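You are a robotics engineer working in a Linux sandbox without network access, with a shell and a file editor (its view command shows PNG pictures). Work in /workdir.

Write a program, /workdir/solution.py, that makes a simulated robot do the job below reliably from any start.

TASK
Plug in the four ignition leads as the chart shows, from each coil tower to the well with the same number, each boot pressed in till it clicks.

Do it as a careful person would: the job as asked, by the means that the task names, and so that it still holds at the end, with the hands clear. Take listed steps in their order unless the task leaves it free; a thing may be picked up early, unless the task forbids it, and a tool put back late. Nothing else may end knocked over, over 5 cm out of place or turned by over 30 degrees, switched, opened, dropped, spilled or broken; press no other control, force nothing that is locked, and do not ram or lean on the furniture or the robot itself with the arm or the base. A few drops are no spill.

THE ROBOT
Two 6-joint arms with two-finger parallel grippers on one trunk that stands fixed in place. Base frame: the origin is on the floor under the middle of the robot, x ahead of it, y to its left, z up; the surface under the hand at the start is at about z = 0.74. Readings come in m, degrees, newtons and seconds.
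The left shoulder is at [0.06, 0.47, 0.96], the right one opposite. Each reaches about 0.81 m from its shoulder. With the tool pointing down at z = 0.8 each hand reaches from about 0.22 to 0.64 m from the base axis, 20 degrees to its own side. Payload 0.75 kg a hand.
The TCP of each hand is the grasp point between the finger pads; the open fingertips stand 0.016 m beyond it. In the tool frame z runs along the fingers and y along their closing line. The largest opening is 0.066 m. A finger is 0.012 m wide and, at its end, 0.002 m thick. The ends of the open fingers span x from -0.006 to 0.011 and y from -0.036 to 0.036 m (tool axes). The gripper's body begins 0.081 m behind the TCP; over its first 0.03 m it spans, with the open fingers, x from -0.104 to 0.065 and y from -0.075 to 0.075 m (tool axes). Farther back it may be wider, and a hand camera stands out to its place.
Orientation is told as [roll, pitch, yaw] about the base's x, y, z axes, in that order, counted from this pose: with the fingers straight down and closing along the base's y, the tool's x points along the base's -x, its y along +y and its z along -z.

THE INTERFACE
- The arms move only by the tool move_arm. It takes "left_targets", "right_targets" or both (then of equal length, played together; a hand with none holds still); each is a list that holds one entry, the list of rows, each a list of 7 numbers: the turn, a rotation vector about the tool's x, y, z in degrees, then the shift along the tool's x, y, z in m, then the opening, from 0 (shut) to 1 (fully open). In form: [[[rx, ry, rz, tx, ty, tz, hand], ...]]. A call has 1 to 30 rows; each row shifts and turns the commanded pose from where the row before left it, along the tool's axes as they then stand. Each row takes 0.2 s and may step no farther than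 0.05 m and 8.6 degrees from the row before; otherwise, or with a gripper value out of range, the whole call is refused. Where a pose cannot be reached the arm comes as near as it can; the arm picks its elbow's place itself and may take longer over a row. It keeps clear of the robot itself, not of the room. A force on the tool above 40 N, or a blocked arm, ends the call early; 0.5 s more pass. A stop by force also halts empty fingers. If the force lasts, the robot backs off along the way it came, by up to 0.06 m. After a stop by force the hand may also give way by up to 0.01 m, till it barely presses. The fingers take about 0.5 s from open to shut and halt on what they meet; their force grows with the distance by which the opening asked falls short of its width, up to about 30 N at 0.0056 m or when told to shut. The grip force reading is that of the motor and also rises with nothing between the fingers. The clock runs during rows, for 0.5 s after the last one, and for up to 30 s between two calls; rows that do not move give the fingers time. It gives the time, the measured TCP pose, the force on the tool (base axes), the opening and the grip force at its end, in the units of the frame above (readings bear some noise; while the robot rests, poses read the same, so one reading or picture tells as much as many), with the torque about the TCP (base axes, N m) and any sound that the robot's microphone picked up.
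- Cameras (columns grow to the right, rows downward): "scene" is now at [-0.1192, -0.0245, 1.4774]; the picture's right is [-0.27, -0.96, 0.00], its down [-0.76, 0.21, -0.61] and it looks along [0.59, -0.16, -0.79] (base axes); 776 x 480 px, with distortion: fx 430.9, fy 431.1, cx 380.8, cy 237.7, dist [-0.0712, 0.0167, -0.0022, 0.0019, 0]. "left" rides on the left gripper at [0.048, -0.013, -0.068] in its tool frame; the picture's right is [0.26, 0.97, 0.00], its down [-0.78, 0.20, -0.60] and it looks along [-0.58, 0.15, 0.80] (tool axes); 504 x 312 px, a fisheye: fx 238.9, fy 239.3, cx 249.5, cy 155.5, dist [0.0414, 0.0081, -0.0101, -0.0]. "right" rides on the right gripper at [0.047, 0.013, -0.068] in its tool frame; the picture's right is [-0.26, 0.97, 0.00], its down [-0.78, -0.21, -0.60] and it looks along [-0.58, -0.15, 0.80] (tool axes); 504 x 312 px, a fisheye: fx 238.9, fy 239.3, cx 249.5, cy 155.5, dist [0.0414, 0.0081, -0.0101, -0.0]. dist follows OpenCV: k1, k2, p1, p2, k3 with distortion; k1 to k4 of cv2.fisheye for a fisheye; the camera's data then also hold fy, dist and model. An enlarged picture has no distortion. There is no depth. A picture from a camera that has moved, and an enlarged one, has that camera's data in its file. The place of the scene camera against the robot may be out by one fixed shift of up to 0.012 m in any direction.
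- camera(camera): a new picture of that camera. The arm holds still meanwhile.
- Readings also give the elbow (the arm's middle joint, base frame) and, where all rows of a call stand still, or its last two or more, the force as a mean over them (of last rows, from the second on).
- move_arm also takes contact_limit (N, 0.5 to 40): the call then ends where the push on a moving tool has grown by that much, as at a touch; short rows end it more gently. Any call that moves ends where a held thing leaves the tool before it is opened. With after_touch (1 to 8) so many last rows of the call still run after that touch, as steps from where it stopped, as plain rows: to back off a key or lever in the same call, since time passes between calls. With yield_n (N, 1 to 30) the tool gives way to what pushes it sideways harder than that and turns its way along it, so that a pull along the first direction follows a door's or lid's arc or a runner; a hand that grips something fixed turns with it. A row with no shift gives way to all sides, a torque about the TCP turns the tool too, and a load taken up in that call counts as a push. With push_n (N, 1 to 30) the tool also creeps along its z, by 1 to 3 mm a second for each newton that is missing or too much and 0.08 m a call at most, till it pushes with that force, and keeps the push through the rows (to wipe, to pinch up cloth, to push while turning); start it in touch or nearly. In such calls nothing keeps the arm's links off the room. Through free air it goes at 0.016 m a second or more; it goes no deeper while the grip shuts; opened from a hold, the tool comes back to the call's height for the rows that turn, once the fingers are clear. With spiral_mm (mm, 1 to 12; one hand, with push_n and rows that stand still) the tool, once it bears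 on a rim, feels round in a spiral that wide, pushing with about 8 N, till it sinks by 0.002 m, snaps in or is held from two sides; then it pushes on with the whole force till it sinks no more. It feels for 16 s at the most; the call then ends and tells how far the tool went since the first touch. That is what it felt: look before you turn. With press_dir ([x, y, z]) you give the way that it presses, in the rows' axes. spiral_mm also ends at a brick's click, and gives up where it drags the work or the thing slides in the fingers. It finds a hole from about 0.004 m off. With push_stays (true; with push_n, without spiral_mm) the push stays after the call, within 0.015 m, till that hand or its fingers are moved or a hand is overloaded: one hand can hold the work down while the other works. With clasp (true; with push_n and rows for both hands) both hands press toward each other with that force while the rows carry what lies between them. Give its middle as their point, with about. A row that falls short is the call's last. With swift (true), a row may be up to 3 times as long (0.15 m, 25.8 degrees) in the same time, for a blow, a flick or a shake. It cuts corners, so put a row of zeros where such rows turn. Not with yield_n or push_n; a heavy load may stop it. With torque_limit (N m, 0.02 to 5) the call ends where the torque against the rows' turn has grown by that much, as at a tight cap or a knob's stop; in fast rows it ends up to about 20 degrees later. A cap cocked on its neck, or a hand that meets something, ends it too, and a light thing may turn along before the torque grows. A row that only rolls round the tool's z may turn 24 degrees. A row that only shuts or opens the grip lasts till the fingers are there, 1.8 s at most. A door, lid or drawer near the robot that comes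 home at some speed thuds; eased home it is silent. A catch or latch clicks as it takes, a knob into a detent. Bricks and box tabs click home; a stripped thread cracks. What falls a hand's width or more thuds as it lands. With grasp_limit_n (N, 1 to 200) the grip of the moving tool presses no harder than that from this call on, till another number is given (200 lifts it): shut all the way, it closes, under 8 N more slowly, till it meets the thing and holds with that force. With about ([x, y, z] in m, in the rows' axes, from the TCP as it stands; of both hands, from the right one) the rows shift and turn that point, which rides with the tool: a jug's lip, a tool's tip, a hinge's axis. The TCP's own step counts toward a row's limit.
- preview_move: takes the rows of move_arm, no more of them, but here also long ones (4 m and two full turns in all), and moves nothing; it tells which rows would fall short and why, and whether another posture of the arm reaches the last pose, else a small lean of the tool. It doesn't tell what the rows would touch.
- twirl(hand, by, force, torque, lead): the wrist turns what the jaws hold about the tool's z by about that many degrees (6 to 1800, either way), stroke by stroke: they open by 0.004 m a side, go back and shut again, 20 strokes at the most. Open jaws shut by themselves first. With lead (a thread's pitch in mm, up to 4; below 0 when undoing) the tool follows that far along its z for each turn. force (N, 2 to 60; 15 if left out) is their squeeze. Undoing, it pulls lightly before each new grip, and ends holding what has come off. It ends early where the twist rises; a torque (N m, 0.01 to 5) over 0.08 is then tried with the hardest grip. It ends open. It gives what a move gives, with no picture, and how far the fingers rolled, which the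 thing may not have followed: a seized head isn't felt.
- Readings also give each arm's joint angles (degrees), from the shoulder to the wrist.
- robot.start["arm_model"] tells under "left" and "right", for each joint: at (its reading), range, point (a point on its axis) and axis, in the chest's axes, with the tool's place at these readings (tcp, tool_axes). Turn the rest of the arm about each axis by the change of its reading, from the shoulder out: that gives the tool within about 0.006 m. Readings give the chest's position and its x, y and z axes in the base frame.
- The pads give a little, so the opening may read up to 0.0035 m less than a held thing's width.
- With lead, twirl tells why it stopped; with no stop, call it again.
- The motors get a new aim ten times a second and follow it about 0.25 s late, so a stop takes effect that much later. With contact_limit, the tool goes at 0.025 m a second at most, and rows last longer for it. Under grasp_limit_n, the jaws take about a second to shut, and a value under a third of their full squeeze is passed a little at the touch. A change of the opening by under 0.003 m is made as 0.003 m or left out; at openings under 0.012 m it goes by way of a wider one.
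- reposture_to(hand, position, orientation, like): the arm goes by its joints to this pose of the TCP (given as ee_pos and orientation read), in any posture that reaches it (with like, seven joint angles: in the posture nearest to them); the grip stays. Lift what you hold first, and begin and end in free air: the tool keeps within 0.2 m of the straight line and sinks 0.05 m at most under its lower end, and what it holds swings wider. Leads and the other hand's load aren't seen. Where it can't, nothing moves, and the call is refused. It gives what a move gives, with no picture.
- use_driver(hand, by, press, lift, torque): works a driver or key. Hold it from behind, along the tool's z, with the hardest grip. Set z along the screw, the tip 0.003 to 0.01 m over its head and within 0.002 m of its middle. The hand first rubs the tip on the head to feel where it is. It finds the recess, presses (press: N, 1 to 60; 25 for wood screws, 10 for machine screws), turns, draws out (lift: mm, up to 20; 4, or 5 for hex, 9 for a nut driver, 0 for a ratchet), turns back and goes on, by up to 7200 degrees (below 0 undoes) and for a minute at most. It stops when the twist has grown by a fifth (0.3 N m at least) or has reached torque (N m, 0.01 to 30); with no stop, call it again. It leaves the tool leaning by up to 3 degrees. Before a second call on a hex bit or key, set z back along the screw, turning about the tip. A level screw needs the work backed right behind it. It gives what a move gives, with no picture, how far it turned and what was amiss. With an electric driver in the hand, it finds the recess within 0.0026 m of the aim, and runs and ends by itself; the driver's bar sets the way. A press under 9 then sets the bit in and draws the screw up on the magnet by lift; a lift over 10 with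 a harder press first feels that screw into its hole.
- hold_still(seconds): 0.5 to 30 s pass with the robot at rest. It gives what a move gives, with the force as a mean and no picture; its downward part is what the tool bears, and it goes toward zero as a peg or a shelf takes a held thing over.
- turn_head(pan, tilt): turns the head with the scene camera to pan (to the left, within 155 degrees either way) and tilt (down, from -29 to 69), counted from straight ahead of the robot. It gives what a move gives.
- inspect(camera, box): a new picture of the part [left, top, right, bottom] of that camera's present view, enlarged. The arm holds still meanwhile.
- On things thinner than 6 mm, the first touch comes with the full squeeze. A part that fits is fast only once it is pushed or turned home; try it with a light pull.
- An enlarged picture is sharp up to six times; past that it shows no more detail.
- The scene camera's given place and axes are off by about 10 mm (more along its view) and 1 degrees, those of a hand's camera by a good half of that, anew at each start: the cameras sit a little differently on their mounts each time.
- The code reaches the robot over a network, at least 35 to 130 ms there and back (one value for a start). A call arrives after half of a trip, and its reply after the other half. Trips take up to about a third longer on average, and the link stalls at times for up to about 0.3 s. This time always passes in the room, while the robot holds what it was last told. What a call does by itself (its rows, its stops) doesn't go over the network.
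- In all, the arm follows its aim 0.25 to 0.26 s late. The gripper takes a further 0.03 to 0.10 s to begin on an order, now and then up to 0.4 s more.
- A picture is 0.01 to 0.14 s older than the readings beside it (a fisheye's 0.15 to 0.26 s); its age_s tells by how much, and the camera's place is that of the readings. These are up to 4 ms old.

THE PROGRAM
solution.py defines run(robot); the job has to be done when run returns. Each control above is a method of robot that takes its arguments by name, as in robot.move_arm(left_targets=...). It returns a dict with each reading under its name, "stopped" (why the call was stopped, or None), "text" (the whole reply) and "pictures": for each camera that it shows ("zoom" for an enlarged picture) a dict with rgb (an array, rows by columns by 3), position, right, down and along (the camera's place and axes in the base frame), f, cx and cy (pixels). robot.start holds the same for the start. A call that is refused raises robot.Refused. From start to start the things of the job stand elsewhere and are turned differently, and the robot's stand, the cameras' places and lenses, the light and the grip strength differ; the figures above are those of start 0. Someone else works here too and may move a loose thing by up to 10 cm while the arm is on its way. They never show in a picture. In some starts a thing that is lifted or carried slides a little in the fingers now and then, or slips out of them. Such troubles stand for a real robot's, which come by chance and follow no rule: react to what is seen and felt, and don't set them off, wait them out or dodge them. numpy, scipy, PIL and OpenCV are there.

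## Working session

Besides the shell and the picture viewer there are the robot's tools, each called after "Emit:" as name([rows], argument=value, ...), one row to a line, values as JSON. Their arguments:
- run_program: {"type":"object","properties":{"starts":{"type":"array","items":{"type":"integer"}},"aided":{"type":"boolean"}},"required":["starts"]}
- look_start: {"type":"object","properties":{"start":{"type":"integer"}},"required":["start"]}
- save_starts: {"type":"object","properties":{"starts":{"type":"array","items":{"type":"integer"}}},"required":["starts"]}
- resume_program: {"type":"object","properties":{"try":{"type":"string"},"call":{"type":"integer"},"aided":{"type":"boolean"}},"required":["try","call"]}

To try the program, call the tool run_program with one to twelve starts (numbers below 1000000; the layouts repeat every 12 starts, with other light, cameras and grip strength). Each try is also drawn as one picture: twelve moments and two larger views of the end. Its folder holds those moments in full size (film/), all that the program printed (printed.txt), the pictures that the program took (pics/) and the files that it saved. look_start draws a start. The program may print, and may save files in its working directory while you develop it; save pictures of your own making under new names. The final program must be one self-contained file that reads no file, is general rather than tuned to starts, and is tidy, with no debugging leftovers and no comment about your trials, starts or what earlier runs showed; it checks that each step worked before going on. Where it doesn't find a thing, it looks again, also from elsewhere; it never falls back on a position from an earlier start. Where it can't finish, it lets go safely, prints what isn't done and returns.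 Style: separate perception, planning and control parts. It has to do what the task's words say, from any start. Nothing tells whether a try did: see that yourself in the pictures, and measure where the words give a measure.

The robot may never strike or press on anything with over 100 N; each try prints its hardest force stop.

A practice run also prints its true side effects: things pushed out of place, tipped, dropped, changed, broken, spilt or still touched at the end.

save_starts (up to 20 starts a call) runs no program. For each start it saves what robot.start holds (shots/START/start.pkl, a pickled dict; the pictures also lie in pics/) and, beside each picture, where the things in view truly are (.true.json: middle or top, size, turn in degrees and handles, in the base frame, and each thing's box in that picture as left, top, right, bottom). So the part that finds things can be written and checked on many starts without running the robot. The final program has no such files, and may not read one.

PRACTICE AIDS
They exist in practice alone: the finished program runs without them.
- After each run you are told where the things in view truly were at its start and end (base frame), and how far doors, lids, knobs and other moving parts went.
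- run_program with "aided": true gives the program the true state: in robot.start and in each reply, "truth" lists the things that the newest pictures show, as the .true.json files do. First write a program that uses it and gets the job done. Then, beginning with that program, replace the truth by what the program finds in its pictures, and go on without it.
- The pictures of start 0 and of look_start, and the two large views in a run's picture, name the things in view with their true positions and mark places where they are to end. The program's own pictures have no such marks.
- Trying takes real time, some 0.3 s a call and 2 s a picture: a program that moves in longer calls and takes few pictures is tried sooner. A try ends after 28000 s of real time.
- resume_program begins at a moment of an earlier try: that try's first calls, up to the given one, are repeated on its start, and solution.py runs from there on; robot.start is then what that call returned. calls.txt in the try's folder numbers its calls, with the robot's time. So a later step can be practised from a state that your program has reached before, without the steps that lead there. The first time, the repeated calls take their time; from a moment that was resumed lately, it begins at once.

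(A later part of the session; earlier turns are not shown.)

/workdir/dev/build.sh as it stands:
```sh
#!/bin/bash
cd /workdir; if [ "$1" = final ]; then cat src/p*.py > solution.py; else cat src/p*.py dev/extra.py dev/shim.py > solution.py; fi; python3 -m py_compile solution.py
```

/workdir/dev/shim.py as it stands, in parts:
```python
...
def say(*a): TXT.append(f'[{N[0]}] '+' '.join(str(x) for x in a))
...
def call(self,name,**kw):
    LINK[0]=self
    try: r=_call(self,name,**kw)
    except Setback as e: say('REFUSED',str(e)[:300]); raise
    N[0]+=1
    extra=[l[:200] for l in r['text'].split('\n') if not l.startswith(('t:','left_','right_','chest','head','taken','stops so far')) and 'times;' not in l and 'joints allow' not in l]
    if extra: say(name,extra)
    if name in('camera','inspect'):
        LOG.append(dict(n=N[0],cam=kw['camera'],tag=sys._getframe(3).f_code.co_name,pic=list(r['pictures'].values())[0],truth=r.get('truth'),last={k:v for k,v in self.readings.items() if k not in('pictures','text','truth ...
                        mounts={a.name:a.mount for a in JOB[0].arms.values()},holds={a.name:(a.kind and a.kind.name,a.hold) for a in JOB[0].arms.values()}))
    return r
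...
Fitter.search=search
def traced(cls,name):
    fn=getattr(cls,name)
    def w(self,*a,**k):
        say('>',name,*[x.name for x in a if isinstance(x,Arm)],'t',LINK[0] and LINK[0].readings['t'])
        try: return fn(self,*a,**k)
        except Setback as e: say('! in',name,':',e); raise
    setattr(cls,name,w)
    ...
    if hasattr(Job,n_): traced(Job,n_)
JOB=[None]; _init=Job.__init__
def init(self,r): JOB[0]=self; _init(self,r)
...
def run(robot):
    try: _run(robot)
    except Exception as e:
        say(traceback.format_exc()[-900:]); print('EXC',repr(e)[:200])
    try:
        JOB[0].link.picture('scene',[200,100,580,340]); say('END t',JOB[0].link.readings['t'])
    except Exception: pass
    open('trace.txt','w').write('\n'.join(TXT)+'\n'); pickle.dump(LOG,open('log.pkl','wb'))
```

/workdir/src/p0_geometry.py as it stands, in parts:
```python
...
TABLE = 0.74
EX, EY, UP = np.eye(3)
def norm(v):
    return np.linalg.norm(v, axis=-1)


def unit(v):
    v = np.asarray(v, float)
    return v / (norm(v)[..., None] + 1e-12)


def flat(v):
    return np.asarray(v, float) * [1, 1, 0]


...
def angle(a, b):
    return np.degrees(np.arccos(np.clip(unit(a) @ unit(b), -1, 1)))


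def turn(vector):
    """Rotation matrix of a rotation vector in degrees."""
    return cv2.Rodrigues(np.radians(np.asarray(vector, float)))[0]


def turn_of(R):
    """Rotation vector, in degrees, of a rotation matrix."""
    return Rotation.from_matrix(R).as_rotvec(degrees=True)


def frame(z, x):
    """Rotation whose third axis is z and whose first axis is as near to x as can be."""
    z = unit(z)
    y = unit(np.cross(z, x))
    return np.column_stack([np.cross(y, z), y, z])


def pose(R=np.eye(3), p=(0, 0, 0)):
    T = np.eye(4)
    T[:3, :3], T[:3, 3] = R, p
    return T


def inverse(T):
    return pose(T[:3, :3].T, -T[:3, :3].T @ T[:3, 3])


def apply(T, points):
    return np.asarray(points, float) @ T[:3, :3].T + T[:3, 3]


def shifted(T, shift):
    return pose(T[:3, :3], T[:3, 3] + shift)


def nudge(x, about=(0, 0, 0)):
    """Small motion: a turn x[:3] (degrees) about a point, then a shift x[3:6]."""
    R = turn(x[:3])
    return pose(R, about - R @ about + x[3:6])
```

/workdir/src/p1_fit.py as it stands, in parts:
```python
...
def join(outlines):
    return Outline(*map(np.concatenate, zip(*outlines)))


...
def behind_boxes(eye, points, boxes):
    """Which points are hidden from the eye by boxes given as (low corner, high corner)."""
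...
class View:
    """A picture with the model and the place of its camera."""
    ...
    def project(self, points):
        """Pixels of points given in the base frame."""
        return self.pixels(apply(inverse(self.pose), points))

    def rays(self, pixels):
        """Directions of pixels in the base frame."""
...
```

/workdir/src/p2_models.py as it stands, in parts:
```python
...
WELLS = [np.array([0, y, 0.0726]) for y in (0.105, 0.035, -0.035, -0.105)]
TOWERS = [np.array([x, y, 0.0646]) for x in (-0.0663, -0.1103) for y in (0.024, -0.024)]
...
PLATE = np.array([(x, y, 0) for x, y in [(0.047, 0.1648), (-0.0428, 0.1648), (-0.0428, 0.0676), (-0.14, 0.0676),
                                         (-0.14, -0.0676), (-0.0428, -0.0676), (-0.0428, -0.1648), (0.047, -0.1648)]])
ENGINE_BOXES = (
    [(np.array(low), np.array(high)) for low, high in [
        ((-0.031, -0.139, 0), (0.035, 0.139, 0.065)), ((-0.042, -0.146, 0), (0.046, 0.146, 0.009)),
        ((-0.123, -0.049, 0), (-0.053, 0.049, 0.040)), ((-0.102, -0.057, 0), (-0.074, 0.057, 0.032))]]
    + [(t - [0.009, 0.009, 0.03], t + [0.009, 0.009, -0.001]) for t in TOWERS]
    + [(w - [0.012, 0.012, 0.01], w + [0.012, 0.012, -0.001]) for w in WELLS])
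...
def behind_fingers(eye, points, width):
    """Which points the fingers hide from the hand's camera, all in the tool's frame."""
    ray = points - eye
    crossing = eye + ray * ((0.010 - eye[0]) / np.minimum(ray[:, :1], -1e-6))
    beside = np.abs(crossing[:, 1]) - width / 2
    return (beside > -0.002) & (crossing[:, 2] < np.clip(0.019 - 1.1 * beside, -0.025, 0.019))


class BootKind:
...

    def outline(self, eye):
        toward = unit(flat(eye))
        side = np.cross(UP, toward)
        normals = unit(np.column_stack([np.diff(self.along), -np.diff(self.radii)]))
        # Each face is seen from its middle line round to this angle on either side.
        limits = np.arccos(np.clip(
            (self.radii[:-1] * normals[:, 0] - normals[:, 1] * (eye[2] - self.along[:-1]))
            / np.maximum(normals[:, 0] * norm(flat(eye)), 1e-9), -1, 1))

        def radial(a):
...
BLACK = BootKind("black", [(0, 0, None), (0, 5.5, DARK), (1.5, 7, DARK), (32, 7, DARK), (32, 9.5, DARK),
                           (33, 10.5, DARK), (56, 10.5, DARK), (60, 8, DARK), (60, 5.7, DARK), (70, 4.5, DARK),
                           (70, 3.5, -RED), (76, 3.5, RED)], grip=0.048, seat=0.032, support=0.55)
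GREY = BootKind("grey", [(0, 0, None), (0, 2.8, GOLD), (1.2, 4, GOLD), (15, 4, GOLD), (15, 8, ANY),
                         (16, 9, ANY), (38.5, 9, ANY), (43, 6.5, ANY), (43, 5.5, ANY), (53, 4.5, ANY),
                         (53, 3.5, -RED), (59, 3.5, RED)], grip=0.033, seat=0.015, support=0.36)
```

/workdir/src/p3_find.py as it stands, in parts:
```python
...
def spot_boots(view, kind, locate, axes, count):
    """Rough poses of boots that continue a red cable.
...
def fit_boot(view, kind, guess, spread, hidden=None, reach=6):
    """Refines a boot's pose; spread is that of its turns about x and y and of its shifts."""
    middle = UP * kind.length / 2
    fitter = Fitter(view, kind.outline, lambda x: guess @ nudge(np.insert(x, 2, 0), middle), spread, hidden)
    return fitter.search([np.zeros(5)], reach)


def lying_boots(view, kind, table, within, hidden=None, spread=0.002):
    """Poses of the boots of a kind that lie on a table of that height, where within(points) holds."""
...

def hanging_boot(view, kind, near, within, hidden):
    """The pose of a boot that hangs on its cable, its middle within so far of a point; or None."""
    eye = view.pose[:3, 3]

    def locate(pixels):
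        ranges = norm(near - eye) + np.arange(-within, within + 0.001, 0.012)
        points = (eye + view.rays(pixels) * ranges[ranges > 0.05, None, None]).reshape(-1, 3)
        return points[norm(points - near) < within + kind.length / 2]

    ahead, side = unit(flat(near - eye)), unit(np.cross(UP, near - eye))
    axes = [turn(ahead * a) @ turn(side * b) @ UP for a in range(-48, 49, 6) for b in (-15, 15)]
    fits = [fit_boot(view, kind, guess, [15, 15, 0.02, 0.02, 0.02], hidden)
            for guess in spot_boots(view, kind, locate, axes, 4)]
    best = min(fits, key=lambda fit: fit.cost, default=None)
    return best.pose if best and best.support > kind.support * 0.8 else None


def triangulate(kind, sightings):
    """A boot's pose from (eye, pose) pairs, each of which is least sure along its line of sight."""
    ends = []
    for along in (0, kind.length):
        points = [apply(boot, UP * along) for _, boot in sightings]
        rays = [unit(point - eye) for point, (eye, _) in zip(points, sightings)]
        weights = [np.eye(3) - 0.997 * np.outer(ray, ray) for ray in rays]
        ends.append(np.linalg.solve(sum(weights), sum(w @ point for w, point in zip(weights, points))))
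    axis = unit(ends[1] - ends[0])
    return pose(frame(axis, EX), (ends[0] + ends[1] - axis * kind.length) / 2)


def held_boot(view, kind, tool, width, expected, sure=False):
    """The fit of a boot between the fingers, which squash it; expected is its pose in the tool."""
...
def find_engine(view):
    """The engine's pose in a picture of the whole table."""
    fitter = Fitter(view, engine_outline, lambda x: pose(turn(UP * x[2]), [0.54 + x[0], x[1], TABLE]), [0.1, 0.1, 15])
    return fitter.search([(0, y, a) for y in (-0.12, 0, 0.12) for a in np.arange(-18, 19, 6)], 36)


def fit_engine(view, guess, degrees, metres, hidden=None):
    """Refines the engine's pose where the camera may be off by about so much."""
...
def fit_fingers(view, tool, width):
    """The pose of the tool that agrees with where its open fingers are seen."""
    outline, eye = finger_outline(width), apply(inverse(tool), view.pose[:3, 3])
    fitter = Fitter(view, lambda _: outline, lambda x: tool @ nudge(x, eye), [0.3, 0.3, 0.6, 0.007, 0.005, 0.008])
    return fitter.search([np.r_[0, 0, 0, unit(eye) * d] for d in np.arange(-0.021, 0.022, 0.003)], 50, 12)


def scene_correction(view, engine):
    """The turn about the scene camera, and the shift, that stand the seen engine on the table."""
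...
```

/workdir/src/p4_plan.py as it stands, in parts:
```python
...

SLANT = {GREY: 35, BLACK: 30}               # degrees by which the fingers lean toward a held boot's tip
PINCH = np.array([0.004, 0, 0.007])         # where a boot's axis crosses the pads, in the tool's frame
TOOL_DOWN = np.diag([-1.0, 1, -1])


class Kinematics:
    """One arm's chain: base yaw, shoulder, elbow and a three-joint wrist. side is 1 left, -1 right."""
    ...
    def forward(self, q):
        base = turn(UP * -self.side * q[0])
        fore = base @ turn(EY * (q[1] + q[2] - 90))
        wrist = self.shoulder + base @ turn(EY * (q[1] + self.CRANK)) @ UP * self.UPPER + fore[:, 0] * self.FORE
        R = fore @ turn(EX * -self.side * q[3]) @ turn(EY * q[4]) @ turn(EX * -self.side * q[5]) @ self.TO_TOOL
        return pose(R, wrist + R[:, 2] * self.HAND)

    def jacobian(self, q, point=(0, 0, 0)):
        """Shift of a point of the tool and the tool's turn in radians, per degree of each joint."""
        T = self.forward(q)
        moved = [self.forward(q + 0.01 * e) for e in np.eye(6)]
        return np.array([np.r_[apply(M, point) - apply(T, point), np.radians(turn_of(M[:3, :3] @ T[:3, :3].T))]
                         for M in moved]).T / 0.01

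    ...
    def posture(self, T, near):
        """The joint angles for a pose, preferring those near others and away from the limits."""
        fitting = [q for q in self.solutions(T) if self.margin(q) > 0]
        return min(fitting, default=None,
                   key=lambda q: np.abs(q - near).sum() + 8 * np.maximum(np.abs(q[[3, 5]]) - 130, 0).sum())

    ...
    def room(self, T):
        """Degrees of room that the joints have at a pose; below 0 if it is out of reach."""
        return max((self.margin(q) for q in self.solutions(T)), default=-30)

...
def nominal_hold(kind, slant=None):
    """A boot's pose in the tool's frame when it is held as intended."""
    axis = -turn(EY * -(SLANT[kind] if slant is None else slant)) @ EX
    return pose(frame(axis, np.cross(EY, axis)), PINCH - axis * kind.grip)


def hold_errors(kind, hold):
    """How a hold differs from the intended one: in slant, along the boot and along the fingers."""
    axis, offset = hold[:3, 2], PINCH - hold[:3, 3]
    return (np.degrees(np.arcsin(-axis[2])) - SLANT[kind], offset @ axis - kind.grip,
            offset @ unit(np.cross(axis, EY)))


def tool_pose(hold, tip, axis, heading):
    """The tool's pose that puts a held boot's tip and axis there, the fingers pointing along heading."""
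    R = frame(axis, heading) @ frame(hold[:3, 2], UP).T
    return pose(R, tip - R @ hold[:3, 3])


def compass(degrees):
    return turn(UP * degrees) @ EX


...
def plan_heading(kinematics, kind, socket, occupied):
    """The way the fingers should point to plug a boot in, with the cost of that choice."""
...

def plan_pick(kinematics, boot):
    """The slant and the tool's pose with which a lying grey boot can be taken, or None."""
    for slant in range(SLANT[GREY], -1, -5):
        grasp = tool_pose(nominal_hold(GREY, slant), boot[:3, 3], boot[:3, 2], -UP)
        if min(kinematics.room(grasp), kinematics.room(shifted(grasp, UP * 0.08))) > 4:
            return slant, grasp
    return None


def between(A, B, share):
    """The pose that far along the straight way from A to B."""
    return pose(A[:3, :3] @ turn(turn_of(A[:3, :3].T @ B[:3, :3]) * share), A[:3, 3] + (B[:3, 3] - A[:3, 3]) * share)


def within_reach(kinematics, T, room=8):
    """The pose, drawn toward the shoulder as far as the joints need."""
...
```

View /workdir/runs/021_start9/m.png

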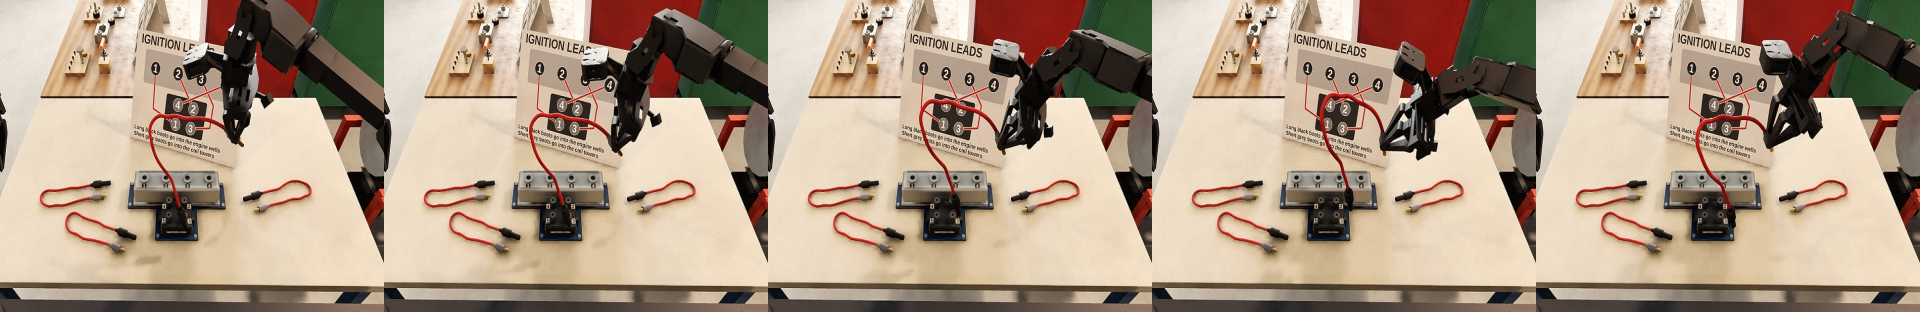

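```bash
cd /workdir && python3 - <<'E'
p='src/p2_models.py'; s=open(p).read()
s=s.replace("grip=0.048","grip=0.046").replace("grip=0.033","grip=0.032")
open(p,'w').write(s)

p='src/p3_find.py'; s=open(p).read()
a=s.index('def hanging_boot('); b=s.index('def triangulate')
s=s[:a]+'''def hanging_boot(view, kind, expected, within, hidden):
    """The pose of a boot that hangs on its cable within so far of where it is expected; or None."""
    eye, near = view.pose[:3, 3], kind.middle(expected)

    def locate(pixels):
        ranges = norm(near - eye) + np.arange(-within, within + 0.001, 0.012)
        points = (eye + view.rays(pixels) * ranges[ranges > 0.05, None, None]).reshape(-1, 3)
        return points[norm(points - near) < within + kind.length / 2]

    ahead, side = unit(flat(near - eye)), unit(np.cross(UP, near - eye))
    axes = [turn(ahead * a) @ turn(side * b) @ UP for a in range(-48, 49, 6) for b in (-15, 15)]
    spread = [15, 15, 0.02, 0.02, 0.02]
    fits = [fit_boot(view, kind, guess, spread, hidden) for guess in spot_boots(view, kind, locate, axes, 4)]
    if within < 0.04:
        fits.append(fit_boot(view, kind, facing(expected, view), spread, hidden, 30))
    best = min(fits, key=lambda fit: fit.cost, default=None)
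    return best.pose if best and best.support > kind.support * 0.85 else None


def facing(boot, view):
    """The same boot with its x axis along the view."""
    return pose(frame(boot[:3, 2], view.pose[:3, 2]), boot[:3, 3])


'''+s[b:]
open(p,'w').write(s)

p='src/p2_models.py'; s=open(p).read()
s=s.replace('''    def outline(self, eye):
        toward''','''    def middle(self, boot):
        return apply(boot, UP * self.length / 2)

    def outline(self, eye):
        toward''')
open(p,'w').write(s)

p='src/p4_plan.py'; s=open(p).read()
s=s.replace("SLANT = {GREY: 35, BLACK: 30} ","SLANT = {GREY: 35, BLACK: 34} ")
s=s.replace('''TOOL_DOWN = np.diag([-1.0, 1, -1])
''','''TOOL_DOWN = np.diag([-1.0, 1, -1])
HAND_POINTS = np.array([(x, s * y, z) for s in (1, 0, -1) for x, y, z in (
    (0, 0.022, 0.016), (0, 0.04, -0.03), (0, 0.075, -0.081), (0.065, 0.03, -0.07), (-0.104, 0.03, -0.081))])
''')
a=s.index('def plan_pick('); b=s.index('def between(')
s=s[:a]+'''def engine_clearance(engine, points):
    local = apply(inverse(engine), points)
    return min(norm(np.maximum(np.maximum(low - local, local - high), 0)).min() for low, high in ENGINE_BOXES)


def plan_pick(kinematics, kind, boot, engine):
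    """The slant, as near to the intended one as can be, and the tool's pose to take a lying boot."""
    for slant in range(SLANT[kind], -15, -5):
        grasp = tool_pose(nominal_hold(kind, slant), boot[:3, 3], boot[:3, 2], -UP)
        if (min(kinematics.room(grasp), kinematics.room(shifted(grasp, UP * 0.08))) > 4
                and engine_clearance(engine, apply(grasp, HAND_POINTS)) > 0.012):
            return slant, grasp
    return None, None


def plan_offer(side, hold, engine):
    """The tool's pose that lets a lead's free boot hang before the engine, and where it should hang."""
    heading = compass(-side * 72)
    lean = turn(np.cross(UP, heading) * 30)
    at = np.array([engine[0, 3] - 0.16, 0.11 * side, 1.06])
    hanging = pose(frame(UP + 0.2 * heading, EX), at + heading * 0.09 - EX * 0.02 - UP * 0.185)
    offer = tool_pose(hold, at, lean @ UP, lean @ heading)
    return pose(offer[:3, :3], at), hanging


def plan_stand(kind, boot, heading, back, steeper=0):
    """The tool's pose so far back from taking an upright boot, looking down on it more steeply."""
    grasp = tool_pose(nominal_hold(kind), boot[:3, 3], boot[:3, 2], heading)
    stand = shifted(grasp, -unit(grasp[:3, 2] + heading) * back)
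    return nudge(np.r_[np.cross(UP, heading) * steeper, 0, 0, 0], grasp[:3, 3]) @ stand


'''+s[b:]
open(p,'w').write(s)
E
cat > src/p6_control.py <<'E'
# ======================================================================================
# Control: the robot and its arms
# ======================================================================================

class Setback(Exception):
    """A step did not work out."""


class Link:
    """Passes calls to the robot; keeps its latest readings and counts the clicks that it hears."""

    def __init__(self, robot):
        self.robot, self.readings, self.clicks = robot, dict(robot.start), 0
        self.arms = {side: Arm(self, side) for side in (1, -1)}

    def call(self, name, **arguments):
        try:
            reply = getattr(self.robot, name)(**arguments)
        except self.robot.Refused as refusal:
            raise Setback(f"{name} was refused: {refusal}") from None
        self.readings.update(reply)
        self.clicks += any(sound in str(reply.get("heard")) for sound in ("snap", "click"))
        return reply

    def wait(self, seconds):
        self.call("hold_still", seconds=seconds)

    def picture(self, camera, box=None):
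        if box is None:
            return View(self.call("camera", camera=camera)["pictures"][camera])
        return View(self.call("inspect", camera=camera, box=[int(b) for b in box])["pictures"]["zoom"])

    def play(self, rows, **limits):
        """Plays each arm's rows together; tells whether they ran to their end."""
        for first in range(0, len(next(iter(rows.values()))), 30):
            targets = {arm.name + "_targets": [part[first:first + 30]] for arm, part in rows.items()}
            if self.call("move_arm", **targets, **limits)["stopped"]:
                return False
        return True

    def follow(self, paths, step, **limits):
        """Moves arms together along paths, functions from 0..1 to poses, starting and ending gently."""
        length = 0
        for path in paths.values():
            poses = [path(s) for s in np.linspace(0, 1, 13)]
            steps = [inverse(A) @ B for A, B in zip(poses, poses[1:])]
            length = max(length, *(12 * max(norm(S[:3, 3]) / step, norm(turn_of(S[:3, :3])) / 7) for S in steps))
        speeds = np.ones(int(length) + 1)
        speeds = np.r_[0.25, 0.5, 0.75, speeds[1:], 0.75, 0.5, 0.25] if length > 2 else speeds
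        shares = np.cumsum(speeds) / speeds.sum()
        return self.play({arm: arm.rows([path(s) for s in shares], path(0)) for arm, path in paths.items()}, **limits)

    def travel(self, goals, step=0.035):
        """Takes arms through free air to their goals."""
        done = self.follow({arm: arm.route(T) for arm, T in goals.items()}, step)
        self.check_grips()
        for arm, T in goals.items():
            if not done or norm(arm.tool[:3, 3] - T[:3, 3]) > 0.04:
                raise Setback(f"the {arm.name} arm was held up on its way")

    def check_grips(self):
        for arm in self.arms.values():
            if arm.kind and arm.width < 0.0025:
                kind, arm.kind = arm.kind, None
                raise Setback(f"the {kind.name} boot slipped out of the {arm.name} hand")


class Arm:
    """One arm. Its poses are in the frame of its own readings, which is a little off the true one."""

    FULL_OPENING = 0.066
    STIFFNESS = np.array([4.4, 4.4, 4.6, 0.9, 1.4, 0.6])      # N m per degree of each joint

    def __init__(self, link, side):
        self.link, self.side, self.name = link, side, "left" if side > 0 else "right"
        self.kinematics = Kinematics(side)
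        self.opening = self.FULL_OPENING
        self.mount = np.eye(4)          # moves the camera from its given to its measured place
        self.kind = self.hold = None    # the held boot and its pose in the tool's frame
        self.holds_well = False

    def reading(self, name):
        return self.link.readings[f"{self.name}_{name}"]

    @property
    def tool(self):
        R = Rotation.from_euler("xyz", self.reading("orientation"), degrees=True).as_matrix()
        return pose(R @ TOOL_DOWN, self.reading("ee_pos"))

    @property
    def joints(self):
        return np.delete(self.reading("joint angles"), 2)

    @property
    def wrench(self):
        return np.r_[self.reading("contact_force"), self.reading("ft_torque")]

    @property
    def push(self):
        """The force with which the hand presses down."""
        return self.wrench[2]

    @property
    def width(self):
        return self.reading("gripper_width")

    @property
    def boot(self):
        return self.tool @ self.hold

    def picture(self):
        view = self.link.picture(self.name)
        view.pose = self.tool @ self.mount @ inverse(self.tool) @ view.pose
        return view

    def cover(self, view):
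        """A test of which points the fingers and a held boot hide from the camera."""
        to_tool, width, kind, hold = inverse(self.tool), self.width, self.kind, self.hold
        eye = apply(to_tool, view.pose[:3, 3])

        def hidden(points):
            local = apply(to_tool, points)
            covered = behind_fingers(eye, local, width)
            if kind:
                r, thin = kind.radius, kind.radii[2] + 0.001
                covered |= behind_boxes(apply(inverse(hold), eye), apply(inverse(hold), local), [
                    (np.array([-r, -r, kind.seat]), np.array([r, r, 0.2])),
                    (np.array([-thin, -thin, -0.001]), np.array([thin, thin, kind.seat]))])
            return covered
        return hidden

    def rows(self, poses, start):
        rows, last = [], start
        for T in poses:
            step, last = inverse(last) @ T, T
            rows.append([*map(float, np.r_[turn_of(step[:3, :3]), step[:3, 3]]), self.opening / self.FULL_OPENING])
        return rows

    def route(self, T):
        start, goal = self.joints, self.kinematics.posture(T, self.joints)
        if goal is None:
            raise Setback(f"a pose is out of the {self.name} arm's reach")
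        return lambda share: self.kinematics.route(start, goal, share)

    def travel(self, T, step=0.035):
        self.link.travel({self: T}, step)

    def glide(self, T, step=0.03, **limits):
        """Goes along a straight line; tells whether nothing stopped it."""
        start = self.tool
        return self.link.follow({self: lambda share: between(start, T, share)}, step, **limits)

    def move_by(self, shift, step=0.03, **limits):
        return self.glide(shifted(self.tool, shift), step, **limits)

    def reach(self, T, step=0.02, tolerance=0.003):
        """Goes straight to a pose and makes up for what the soft joints fall short."""
        for _ in range(3):
            done = self.glide(T, step)
            self.link.check_grips()
            if not done:
                raise Setback(f"the {self.name} arm met something")
            if norm(self.tool[:3, 3] - T[:3, 3]) < tolerance:
                break

    def set_opening(self, opening):
        self.opening = opening
        self.link.play({self: self.rows([self.tool] * 3, self.tool)})

    def release(self, opening):
        self.kind, self.holds_well = None, False
        self.set_opening(opening)

    def turn_joints(self, change):
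        start = self.joints
        self.link.follow({self: lambda share: self.kinematics.forward(start + change * share)}, 0.012)

    def trim(self, point, goal, tolerance=0.0005):
        """Brings a point of the tool over a goal by the wrist alone, whose joints stick the least."""
        for _ in range(5):
            error = (goal - apply(self.tool, point))[:2]
            if norm(error) < tolerance:
                break
            J = self.kinematics.jacobian(self.joints, point)[:, 3:]
            change = np.linalg.lstsq(np.vstack([J[:2], 0.02 * J[3:]]), np.r_[error, 0, 0, 0], rcond=None)[0]
            self.turn_joints(np.r_[0, 0, 0, change * min(1, 3 / norm(change))])

    def bear_down(self, force):
        """Changes the push to about this force straight down and lets side loads go."""
        wrench = self.wrench
        surplus = np.r_[0.6 * wrench[:2], wrench[2] - force, 0.3 * wrench[3:]]
        self.turn_joints(np.degrees(self.kinematics.jacobian(self.joints).T @ surplus) / self.STIFFNESS)

    def ease_off(self):
        for share in (0.4, 0.3, 0):
            self.bear_down(self.push * share)


E
cat > src/p7_job.py <<'E'
# ======================================================================================
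# Control: looking
# ======================================================================================

def park(link, *arms):
    link.travel({arm: pose(TOOL_DOWN, [0.28, 0.38 * arm.side, 1.10]) for arm in arms}, 0.045)


def calibrate_camera(arm):
    """Measures where the hand's camera sits, from its view of the fingers against the table."""
    best = None
    for x, y in ((0.32, 0.30), (0.36, 0.38), (0.30, 0.24)):
        arm.travel(pose(TOOL_DOWN, [x, y * arm.side, 0.95]), 0.045)
        view = arm.link.picture(arm.name)
        fit = fit_fingers(view, arm.tool, arm.width)
        if best is None or fit.support > best:
            best, arm.mount = fit.support, inverse(fit.pose) @ arm.tool
        if best > 0.66:
            return
    if best < 0.45:
        raise Setback(f"the {arm.name} camera does not show the fingers")


def measure_hold(arm, sure=False):
    """Measures how the boot sits in the fingers; gives the picture."""
    view = arm.picture()
    fit = held_boot(view, arm.kind, arm.tool, arm.width, arm.hold, sure)
    if sure and fit.support < arm.kind.support:
        fit = min(fit, held_boot(view, arm.kind, arm.tool, arm.width, arm.hold), key=lambda f: f.cost)
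    arm.holds_well = fit.support > 0.3
    if arm.holds_well:
        arm.hold = fit.pose
        slant, along, across = hold_errors(arm.kind, arm.hold)
        arm.holds_well = -14 < slant < 20 and -0.009 < along < 0.011 and abs(across) < 0.008
    return view


def sight_engine(arm, view, guess, degrees, metres):
    """The engine's pose in the frame of an arm's readings."""
    fit = fit_engine(view, guess, degrees, metres, arm.cover(view))
    if fit.support < 0.35:
        raise Setback(f"the {arm.name} camera does not make out the engine")
    return fit.pose


class Workplace:
    """The table and the engine as the scene camera shows them."""

    def __init__(self, link):
        self.link, self.correction = link, np.eye(4)
        for pan, tilt in ((0, 50), (-10, 55), (10, 46)):
            self.look(pan, tilt)
            rough = find_engine(self.overview).pose
            view = self.close_up(apply(rough, PLATE), 25)
            fit = fit_engine(view, rough, 1, 0.01)
            if fit.support > 0.45:
                break
        else:
            raise Setback("the engine is not seen")
        fix = scene_correction(view, fit.pose)
        self.engine = fix @ fit.pose
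        self.correction = fix
        self.overview.pose = fix @ self.overview.pose

    def look(self, pan, tilt):
        self.link.call("turn_head", pan=pan, tilt=tilt)
        self.overview = self.link.picture("scene")
        self.overview.pose = self.correction @ self.overview.pose

    def close_up(self, points, margin=0):
        pixels = self.overview.project(points)
        view = self.link.picture("scene", np.r_[np.maximum(pixels.min(0) - margin, 0),
                                                np.minimum(pixels.max(0) + margin, self.overview.size - 1)])
        view.pose = self.correction @ view.pose
        return view

    def views_of_table(self, side):
        """Yields pictures of the table: of that side first, then of the rest, then from the hands."""
        for s, near, far in ((side, 0.02, 0.56), (-side, 0.02, 0.56), (side, -0.25, 0.25)):
            yield self.close_up([(x, self.engine[1, 3] + s * y, TABLE) for x in (0.24, 0.72) for y in (near, far)]), None
        for arm in (self.link.arms[side], self.link.arms[-side]):
            for x, y in ((0.28, 0.42), (0.45, 0.42), (0.45, 0.25), (0.26, 0.15)):
                arm.travel(pose(TOOL_DOWN, [x, y * arm.side, 1.0]))
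                view = arm.picture()
                yield view, arm.cover(view)
            park(self.link, arm)


# ======================================================================================
# Control: taking a lead in both hands
# ======================================================================================

def grip(arm, kind, hold):
    arm.set_opening(0)
    if not 0.45 < arm.width / (2 * kind.radius) < 1.05:
        arm.set_opening(0.04)
        raise Setback(f"the fingers did not close on the {kind.name} boot")
    arm.kind, arm.hold = kind, hold


def pick(arm, kind, boot, engine):
    """Takes a boot off the table, following it with the hand's camera, and lifts the lead."""
    def plan():
        slant, grasp = plan_pick(arm.kinematics, kind, boot, engine)
        if grasp is None:
            raise Setback(f"the {kind.name} boot lies out of reach")
        return slant, grasp

    arm.opening, height = 0.04, 0.08
    slant, grasp = plan()
    arm.travel(within_reach(arm.kinematics, shifted(grasp, UP * 0.22)), 0.045)
    for _ in range(6):
        arm.reach(shifted(grasp, UP * height), tolerance=0.004)
        view, before = arm.picture(), boot
        seen = lying_boots(view, kind, before[2, 3] - kind.radius, lambda p: norm(p - before[:3, 3]) < 0.2,
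                           arm.cover(view), 0.01)
        if not seen:
            raise Setback(f"the {kind.name} boot is not where it was")
        boot = min(seen, key=lambda b: norm(b[:3, 3] - before[:3, 3]))
        slant, grasp = plan()
        off = norm(flat(boot[:3, 3] - before[:3, 3]))
        if height < 0.05 and off < 0.012:
            break
        height = 0.025 if off < 0.04 else 0.08
    else:
        raise Setback(f"the {kind.name} boot is not made out clearly")
    arm.opening = 2 * kind.radius + 0.012
    arm.reach(shifted(grasp, UP * 0.016), 0.01, 0.002)
    arm.glide(shifted(grasp, UP * -0.004), 0.002, contact_limit=8)
    arm.bear_down(3)
    grip(arm, kind, nominal_hold(kind, slant))
    measure_hold(arm)
    arm.move_by(UP * 0.08)
    arm.travel(within_reach(arm.kinematics, shifted(arm.tool, UP * 0.2)))


def offer(giver, taker, engine):
    """Holds the lead up so that its other boot hangs free; gives where that boot should hang."""
    tool, hanging = plan_offer(giver.side, giver.hold, engine)
    if taker.kind:
        stand = plan_stand(taker.kind, hanging, compass(-taker.side * 72), 0)
        giver.link.travel({giver: tool, taker: stand})
        taker.release(0.06)
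        taker.move_by(-stand[:3, 2] * 0.06)
    else:
        giver.travel(shifted(tool, EY * giver.side * 0.2 + UP * 0.02))
        giver.travel(tool)
    return hanging


def take_hanging(arm, kind, boot):
    """Finds a hanging boot from two sides and takes it."""
    arm.opening = arm.FULL_OPENING
    heading, sightings = compass(-arm.side * 72), []
    arm.travel(shifted(plan_stand(kind, boot, heading, 0.2), UP * 0.06), 0.045)
    for degrees, back, steeper in ((88, 0.13, 15), (62, 0.08, 5), (75, 0.16, 30), (100, 0.1, 5), (50, 0.12, 20)):
        back = back if sightings else max(back, 0.13)
        arm.travel(plan_stand(kind, boot, compass(-arm.side * degrees), back, steeper))
        arm.link.wait(0.5)
        view = arm.picture()
        seen = hanging_boot(view, kind, boot, 0.03 if sightings else 0.09, arm.cover(view))
        if seen is not None:
            sightings.append((view.pose[:3, 3], seen))
            boot = pose(boot[:3, :3], kind.middle(seen) - boot[:3, 2] * kind.length / 2)
        if len(sightings) == 2:
            break
    else:
        raise Setback(f"the hanging {kind.name} boot is not seen")
    boot = triangulate(kind, sightings)
    arm.opening = 0.055
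    arm.reach(plan_stand(kind, boot, heading, 0.025), 0.015)
    view = arm.picture()
    fit = fit_boot(view, kind, facing(boot, view), [4, 1.5, 0.005, 0.006, 0.005], arm.cover(view), 30)
    if fit.support < 0.3:
        raise Setback(f"the hanging {kind.name} boot is lost from view")
    arm.reach(plan_stand(kind, fit.pose, heading, 0), 0.008, 0.002)
    grip(arm, kind, nominal_hold(kind))
    measure_hold(arm)


# ======================================================================================
# Control: plugging
# ======================================================================================

class Socket:
    """A well or a tower, with the boot that goes into it and the arm that serves it."""

    def __init__(self, name, place, kind, arm):
        self.name, self.place, self.kind, self.arm = name, place, kind, arm
        self.heading, self.plugged = None, False

    def over(self, engine, back, up):
        """The tool's pose that has the boot's tip so far before and above the opening."""
        hold = self.arm.hold if self.arm.kind else nominal_hold(self.kind)
        return tool_pose(hold, apply(engine, self.place) + UP * up - self.heading * back, engine[:3, 2], self.heading)

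    def sight(self, engine, degrees, metres):
        view = measure_hold(self.arm, sure=metres < 0.005)
        if not self.arm.holds_well:
            raise Setback(f"the {self.kind.name} boot has slid in the fingers")
        return sight_engine(self.arm, view, engine, degrees, metres)

    def line_up(self, engine):
        """Sets the boot upright just over the opening; gives the engine's pose as seen from there."""
        arm = self.arm
        for _ in range(4):
            arm.reach(self.over(engine, 0, 0.012))
            arm.move_by(UP * (apply(engine, self.place)[2] + 0.005 - arm.boot[2, 3]), 0.003)
            arm.trim(arm.hold[:3, 3], apply(engine, self.place))
            engine = self.sight(engine, 0.5, 0.002)
            off = arm.boot[:3, 3] - apply(engine, self.place)
            if angle(arm.boot[:3, 2], engine[:3, 2]) < 3 and norm(flat(off)) < 0.004:
                break
        return engine

    def enter(self, aim):
        """Lowers the tip, keeping it over the aim, till it is in the opening or meets something."""
        arm = self.arm
        for _ in range(14):
            if arm.boot[2, 3] > aim[2] - 0.001:
                arm.trim(arm.hold[:3, 3], aim)
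            arm.move_by(UP * -0.002, 0.001)
            if arm.boot[2, 3] < aim[2] - 0.003 or arm.push > 7:
                return

    def press(self, rim, clicks):
        """Pushes harder and harder till a click is heard; gives how deep the tip got."""
        arm = self.arm
        for _ in range(30):
            limit = 32 if arm.boot[2, 3] < rim - 0.005 else 16
            if arm.link.clicks > clicks or arm.push > limit:
                break
            arm.bear_down(min(arm.push + 5, limit + 3))
        depth = rim - arm.boot[2, 3]
        arm.ease_off()
        return depth

    def grip_higher(self):
        """Takes a boot that stands in its socket anew, so that the fingers stay clear of the rim."""
        arm, boot = self.arm, self.arm.boot
        higher = max(hold_errors(self.kind, arm.hold)[1] + 0.004, 0.002)
        arm.set_opening(2 * self.kind.radius + 0.006)
        arm.reach(shifted(tool_pose(nominal_hold(self.kind), boot[:3, 3], boot[:3, 2], self.heading), UP * higher),
                  0.003, 0.002)
        arm.set_opening(0)
        arm.hold = inverse(arm.tool) @ boot

    def plug(self, engine):
        arm, clicks = self.arm, self.arm.link.clicks
        for back, up, degrees, metres in ((0.06, 0.05, 3, 0.014), (0.03, 0.018, 0.7, 0.003)):
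            arm.reach(self.over(engine, back, up))
            engine = self.sight(engine, degrees, metres)
        for offset in (0, 0.002, -0.002, 0.004, -0.004):
            engine = self.line_up(engine)
            opening = apply(engine, self.place)
            self.enter(opening + self.heading * offset)
            for _ in range(3):
                depth = self.press(opening[2], clicks)
                if arm.link.clicks > clicks:
                    self.plugged = True
                    return self.leave()
                if depth < self.kind.seat * 0.6:
                    break
                self.grip_higher()
            self.draw_out(opening[2])
        raise Setback(f"the {self.kind.name} boot did not click into {self.name}")

    def draw_out(self, rim):
        arm = self.arm
        for _ in range(20):
            if arm.boot[2, 3] > rim + 0.006 and arm.push > -5:
                return
            arm.bear_down(max(arm.push - 4, -34))
        arm.ease_off()
        raise Setback(f"the {self.kind.name} boot does not come out of {self.name}")

    def leave(self):
        arm = self.arm
        arm.release(2 * self.kind.radius + 0.012)
        arm.move_by(-self.heading * 0.04 + UP * 0.02, 0.015)
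        arm.move_by(-self.heading * 0.06 + UP * 0.06)
        arm.travel(shifted(arm.tool, UP * 0.1 + EY * arm.side * 0.1))
        park(arm.link, arm)

    def unplug(self, engine):
        """Takes the boot out again, to get hold of its lead."""
        arm = self.arm
        arm.opening = 0.045
        arm.travel(within_reach(arm.kinematics, self.over(engine, 0.14, 0.16)))
        for back, up, degrees, metres in ((0.09, 0.04, 3, 0.014), (0.04, 0.02 - self.kind.seat, 0.7, 0.003)):
            arm.reach(self.over(engine, back, up))
            engine = sight_engine(arm, arm.picture(), engine, degrees, metres)
        arm.reach(self.over(engine, 0, -self.kind.seat), 0.008, 0.002)
        grip(arm, self.kind, inverse(arm.tool) @ engine @ pose(p=self.place - UP * self.kind.seat))
        self.draw_out(apply(engine, self.place)[2])
        self.plugged = False
        arm.move_by(UP * 0.03)
        arm.hold = nominal_hold(self.kind)
        measure_hold(arm)


# ======================================================================================
# Control: the job
# ======================================================================================

class Job:
    ATTEMPTS = 8

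    def __init__(self, robot):
        self.link = Link(robot)
        self.workplace = self.engine = None
        self.cylinders = []             # (well, tower) in the order of work
        self.missed = []                # where picks have failed

    def prepare(self):
        arms = self.link.arms
        park(self.link, *arms.values())
        self.workplace = Workplace(self.link)
        self.engine = self.workplace.engine
        for arm in arms.values():
            calibrate_camera(arm)
            park(self.link, arm)
        occupied = []
        for number, w, t in ((2, 1, 1), (3, 2, 3), (4, 3, 0), (1, 0, 2)):
            side = 1 if WELLS[w][1] > 0 else -1
            sockets = Socket(f"well {number}", WELLS[w], BLACK, arms[side]), Socket(f"tower {number}", TOWERS[t], GREY, arms[-side])
            for socket in sockets:
                at = apply(self.engine, socket.place)
                socket.heading = plan_heading(socket.arm.kinematics, socket.kind, at, occupied)[0]
                occupied.append(at)
            self.cylinders.append(sockets)

    def pick_lead(self, well, tower):
        """Picks up a loose lead by whichever of its boots the hand that will plug it takes best."""
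        options = []
        for count, (view, hidden) in enumerate(self.workplace.views_of_table(tower.arm.side)):
            for socket in (tower, well):
                arm, kind = socket.arm, socket.kind
                for boot in lying_boots(view, kind, TABLE, on_table, hidden, 0.002 if hidden is None else 0.01):
                    slant = plan_pick(arm.kinematics, kind, boot, self.engine)[0]
                    if slant is not None:
                        misses = sum(norm(at - boot[:3, 3]) < 0.02 for at in self.missed)
                        cost = boot[0, 3] + (SLANT[kind] - slant) / 50 + 0.4 * (kind is BLACK) + 0.4 * misses
                        options.append((cost, len(options), arm, kind, boot))
            if options and (count >= 2 or min(options)[0] < 0.8):
                break
        else:
            raise Setback("no loose lead is seen within reach")
        _, _, arm, kind, boot = min(options)
        park(self.link, *self.link.arms.values())
        self.missed.append(boot[:3, 3])
        pick(arm, kind, boot, self.engine)
        self.missed.clear()

    def take_lead(self, well, tower):
        """Gets each boot of a lead well into the hand that will plug it."""
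        if well.plugged:
            well.unplug(self.engine)
            self.lift_hands()
        if not (well.arm.kind or tower.arm.kind):
            self.pick_lead(well, tower)
        for _ in range(4):
            taker, giver = sorted((well, tower), key=lambda s: (s.arm.kind is not None, s.arm.holds_well))
            if taker.arm.kind and taker.arm.holds_well:
                return
            take_hanging(taker.arm, taker.kind, offer(giver.arm, taker.arm, self.engine))
        raise Setback("the boots do not sit well in the fingers")

    def carry(self, well, tower):
        """Brings the black boot before its well, with the grey one waiting above its tower."""
        black, grey = well.arm, tower.arm
        self.link.travel({arm: pose(arm.tool[:3, :3], flat(arm.tool[:3, 3]) + UP * 1.04 + EY * arm.side * 0.02)
                          for arm in (black, grey)})
        waiting = shifted(tower.over(self.engine, 0.04, 0.2), EY * grey.side * 0.02)
        self.link.travel({grey: within_reach(grey.kinematics, waiting),
                          black: within_reach(black.kinematics, well.over(self.engine, 0.06, 0.18))})
        self.link.travel({black: well.over(self.engine, 0.06, 0.05), grey: shifted(waiting, UP * -0.09)})
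        measure_hold(grey)
        if not grey.holds_well:
            raise Setback("the grey boot has slid in the fingers")

    def fit_lead(self, well, tower):
        if not (well.plugged and tower.arm.kind and tower.arm.holds_well):
            self.take_lead(well, tower)
            self.carry(well, tower)
            well.plug(self.engine)
        tower.plug(self.engine)

    def lift_hands(self, height=1.0):
        """Takes the hands that hold something up and clear of the engine, together."""
        goals = {arm: within_reach(arm.kinematics, shifted(arm.tool, UP * max(height - arm.tool[2, 3], 0)))
                 for arm in self.link.arms.values() if arm.kind}
        if goals:
            self.link.travel(goals, 0.02)

    def recover(self, well):
        """After a setback: parks empty hands and lifts the others clear."""
        self.link.wait(1.5)
        self.link.check_grips()
        for arm in self.link.arms.values():
            if not arm.kind:
                arm.release(max(arm.opening, 0.035))
                if arm.tool[2, 3] < 1.05:
                    arm.move_by(-arm.tool[:3, 2] * 0.08)
                    arm.travel(within_reach(arm.kinematics, shifted(arm.tool, UP * 0.1 + EY * arm.side * 0.06)))
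                park(self.link, arm)
        self.lift_hands(0.93 if well.plugged else 1.0)
        for arm in self.link.arms.values():
            if arm.kind:
                measure_hold(arm)

    def work_on(self, well, tower):
        shaken = False
        for _ in range(self.ATTEMPTS):
            try:
                if shaken:
                    self.recover(well)
                if not tower.plugged:
                    self.fit_lead(well, tower)
                return
            except Setback as setback:
                print(f"{well.name}: {setback}")
                shaken = True

    def run(self):
        self.prepare()
        for well, tower in self.cylinders:
            self.work_on(well, tower)
            if not tower.plugged:
                break


def on_table(points):
    return (points[:, 0] > 0.2) & (points[:, 0] < 0.75) & (np.abs(points[:, 1]) < 0.7)


def run(robot):
    Job(robot).run()
E
cat > dev/extra.py <<'E'
TRACE=['Job.fit_lead','Job.recover','Job.carry','pick','offer','take_hanging','Socket.plug','Socket.unplug','Socket.grip_higher','Socket.draw_out','Socket.line_up']
Job.ATTEMPTS=4
_travel=Link.travel
def travel(self,goals,*a):
    t=self.readings['t']; ok=False
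    try: _travel(self,goals,*a); ok=True
    finally:
        errs=[(norm(arm.tool[:3,3]-T[:3,3])*1000,norm(turn_of(arm.tool[:3,:3].T@T[:3,:3]))) for arm,T in goals.items()]
        if not ok or max(e[0] for e in errs)>16: say('  travel',*[f"{arm.name} {arm.joints.round()} err {e[0]:.0f}/{e[1]:.0f}" for arm,e in zip(goals,errs)],f"{self.readings['t']-t:.1f}s")
Link.travel=travel
def snap_scene(link): link.picture('scene',[170,70,610,345])
_mh=measure_hold
def measure_hold(arm,*a,**k):
    v=_mh(arm,*a,**k); say('   hold',np.array(hold_errors(arm.kind,arm.hold))*[1,1000,1000],'w',arm.width,'' if arm.holds_well else 'POOR'); return v
_tri=triangulate
def triangulate(kind,s):
    T=_tri(kind,s); say('   tri',*[f"{kind.middle(b)*1000} {b[:2,2]*57}" for b in [s[0][1],s[1][1],T]]); return T
_press=Socket.press
def press(self,rim,clicks):
    a=self.arm; rec=[]; bd=a.bear_down; p0=a.boot[:3,3].copy()
    def b(f): bd(f); rec.append(f"{(rim-a.boot[2,3])*1000:.0f}:{a.push:.0f}/{norm(a.wrench[:2]):.0f}"+('*' if a.link.clicks>clicks else ''))
    a.bear_down=b; rec.append(f"{(rim-a.boot[2,3])*1000:.0f}:{a.push:.0f}")
    try: d=_press(self,rim,clicks)
    finally: del a.bear_down
    say('   press',self.name,' '.join(rec),'drift',(a.boot[:2,3]-p0[:2])*1000); a.picture()
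    if self.kind is GREY or a.link.clicks==clicks: snap_scene(a.link)
    return d
Socket.press=press
_rec=Job.recover
def recover(self,*a): snap_scene(self.link); return _rec(self,*a)
Job.recover=recover
E
python3 - <<'E'
p='/workdir/dev/shim.py'; s=open(p).read()
a=s.index('def traced('); b=s.index('JOB=[None]')
s=s[:a]+'''def traced(name):
    cls,_,short=name.rpartition('.'); fn=getattr(globals()[cls],short) if cls else globals()[short]
    def w(*a,**k):
        say('>',short,*[x.name for x in a if isinstance(x,(Arm,Socket,BootKind))],'t',LINK[0] and LINK[0].readings['t'])
        return fn(*a,**k)
    if cls: setattr(globals()[cls],short,w)
    else: globals()[short]=w
for n_ in TRACE: traced(n_)
_sb=Setback.__init__
def sb(self,*a): _sb(self,*a); say('SETBACK',*a)
Setback.__init__=sb
'''+s[b:]
s=s.replace("JOB[0].arms","JOB[0].link.arms").replace("say('REFUSED',str(e)[:300]); raise","raise")
s=s.replace("""    if extra: say(name,extra)""","""    extra=[l for l in extra if 'changed by as much as was asked' not in l and l!='heard: snap']
    if extra: say(name,extra)""")
s=s.replace("[200,100,580,340]","[170,70,610,345]")
s=s.replace("say('END t',JOB[0].link.readings['t'])","say('END t',JOB[0].link.readings['t']); print('plugged',sum(s.plugged for c in JOB[0].cylinders for s in c))")
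open(p,'w').write(s)
E
bash dev/build.sh
```

```text
(no output)
```

Emit:
run_program(starts=[9,2], aided=true)

```text
start 9: the program ran to its end; ended at 452 s after 343 calls; force stops 0; side effects: ig lead tower is still touched; picture: runs/022_start9/film.png
truly, at the start (base frame, m): ignition lead middle [0.511, 0.388, 0.745]; long plug boot middle [0.549, 0.268, 0.75], turned 6.0 degrees; short coil boot middle [0.505, 0.27, 0.749], turned 16.0 degrees; ignition lead middle [0.406, 0.285, 0.745]; long plug boot middle [0.387, 0.161, 0.75], turned -21.0 degrees; short coil boot middle [0.348, 0.183, 0.749], turned -11.0 degrees; ignition lead middle [0.351, -0.298, 0.745]; long plug boot middle [0.406, -0.185, 0.75], turned -17.0 degrees; short coil boot middle [0.362, -0.181, 0.749], turned -8.0 degrees; ignition lead middle [0.528, -0.385, 0.745]; long plug boot middle [0.509, -0.26, 0.75], turned 17.0 degrees; short coil boot middle [0.47, -0.283, 0.749], turned 27.0 degrees
truly, at the end (base frame, m): ignition lead middle [0.511, 0.388, 0.745]; long plug boot middle [0.549, 0.268, 0.75], turned 6.0 degrees; short coil boot middle [0.505, 0.27, 0.749], turned 16.0 degrees; ignition lead middle [0.478, -0.032, 0.959]; long plug boot middle [0.513, -0.035, 0.817], turned 140.0 degrees; short coil boot middle [0.406, 0.018, 0.89], turned 106.0 degrees; ignition lead middle [0.486, 0.005, 0.934]; long plug boot middle [0.513, 0.035, 0.818], turned 28.0 degrees; short coil boot middle [0.447, -0.024, 0.818], turned 61.0 degrees; ignition lead middle [0.528, -0.385, 0.745]; long plug boot middle [0.509, -0.26, 0.75], turned 17.0 degrees; short coil boot middle [0.47, -0.283, 0.749], turned 18.0 degrees; ignition chart middle [0.775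, -0.043, 0.873], turned -109.0 degrees
well 3: the left camera does not make out the engine
well 3: the left camera does not make out the engine
well 3: the left camera does not make out the engine
well 3: the left camera does not make out the engine
plugged 3

start 2: the program ran to its end; ended at 247 s after 142 calls; force stops 0; side effects: ig lead tower is still touched; ig lead is still touched; picture: runs/022_start2/film.png
truly, at the start (base frame, m): ignition lead middle [0.586, 0.287, 0.745]; long plug boot middle [0.628, 0.168, 0.75], turned 8.0 degrees; short coil boot middle [0.583, 0.169, 0.749], turned 17.0 degrees; ignition lead middle [0.449, 0.186, 0.745]; long plug boot middle [0.435, 0.061, 0.75], turned -18.0 degrees; short coil boot middle [0.395, 0.082, 0.749], turned -9.0 degrees; ignition lead middle [0.415, -0.38, 0.745]; long plug boot middle [0.446, -0.258, 0.75], turned -6.0 degrees; short coil boot middle [0.402, -0.263, 0.749], turned 4.0 degrees; ignition lead middle [0.603, -0.488, 0.745]; long plug boot middle [0.606, -0.362, 0.75], turned 7.0 degrees; short coil boot middle [0.564, -0.377, 0.749], turned 17.0 degrees
truly, at the end (base frame, m): ignition lead middle [0.586, 0.287, 0.745]; long plug boot middle [0.628, 0.168, 0.75], turned 8.0 degrees; ignition lead middle [0.449, 0.186, 0.745]; long plug boot middle [0.435, 0.061, 0.75], turned -18.0 degrees; short coil boot middle [0.395, 0.082, 0.749], turned -9.0 degrees; ignition lead middle [0.425, 0.003, 1.048]; long plug boot middle [0.417, -0.039, 0.894], turned 33.0 degrees; short coil boot middle [0.416, -0.108, 1.047], turned 57.0 degrees; ignition lead middle [0.603, -0.488, 0.745]; long plug boot middle [0.606, -0.362, 0.75], turned 7.0 degrees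; short coil boot middle [0.564, -0.377, 0.749], turned 17.0 degrees; ignition chart middle [0.79, -0.058, 0.873], turned -94.0 degrees
well 2: the black boot has slid in the fingers
well 2: the fingers did not close on the black boot
well 2: the fingers did not close on the black boot
well 2: the fingers did not close on the black boot
plugged 0
```

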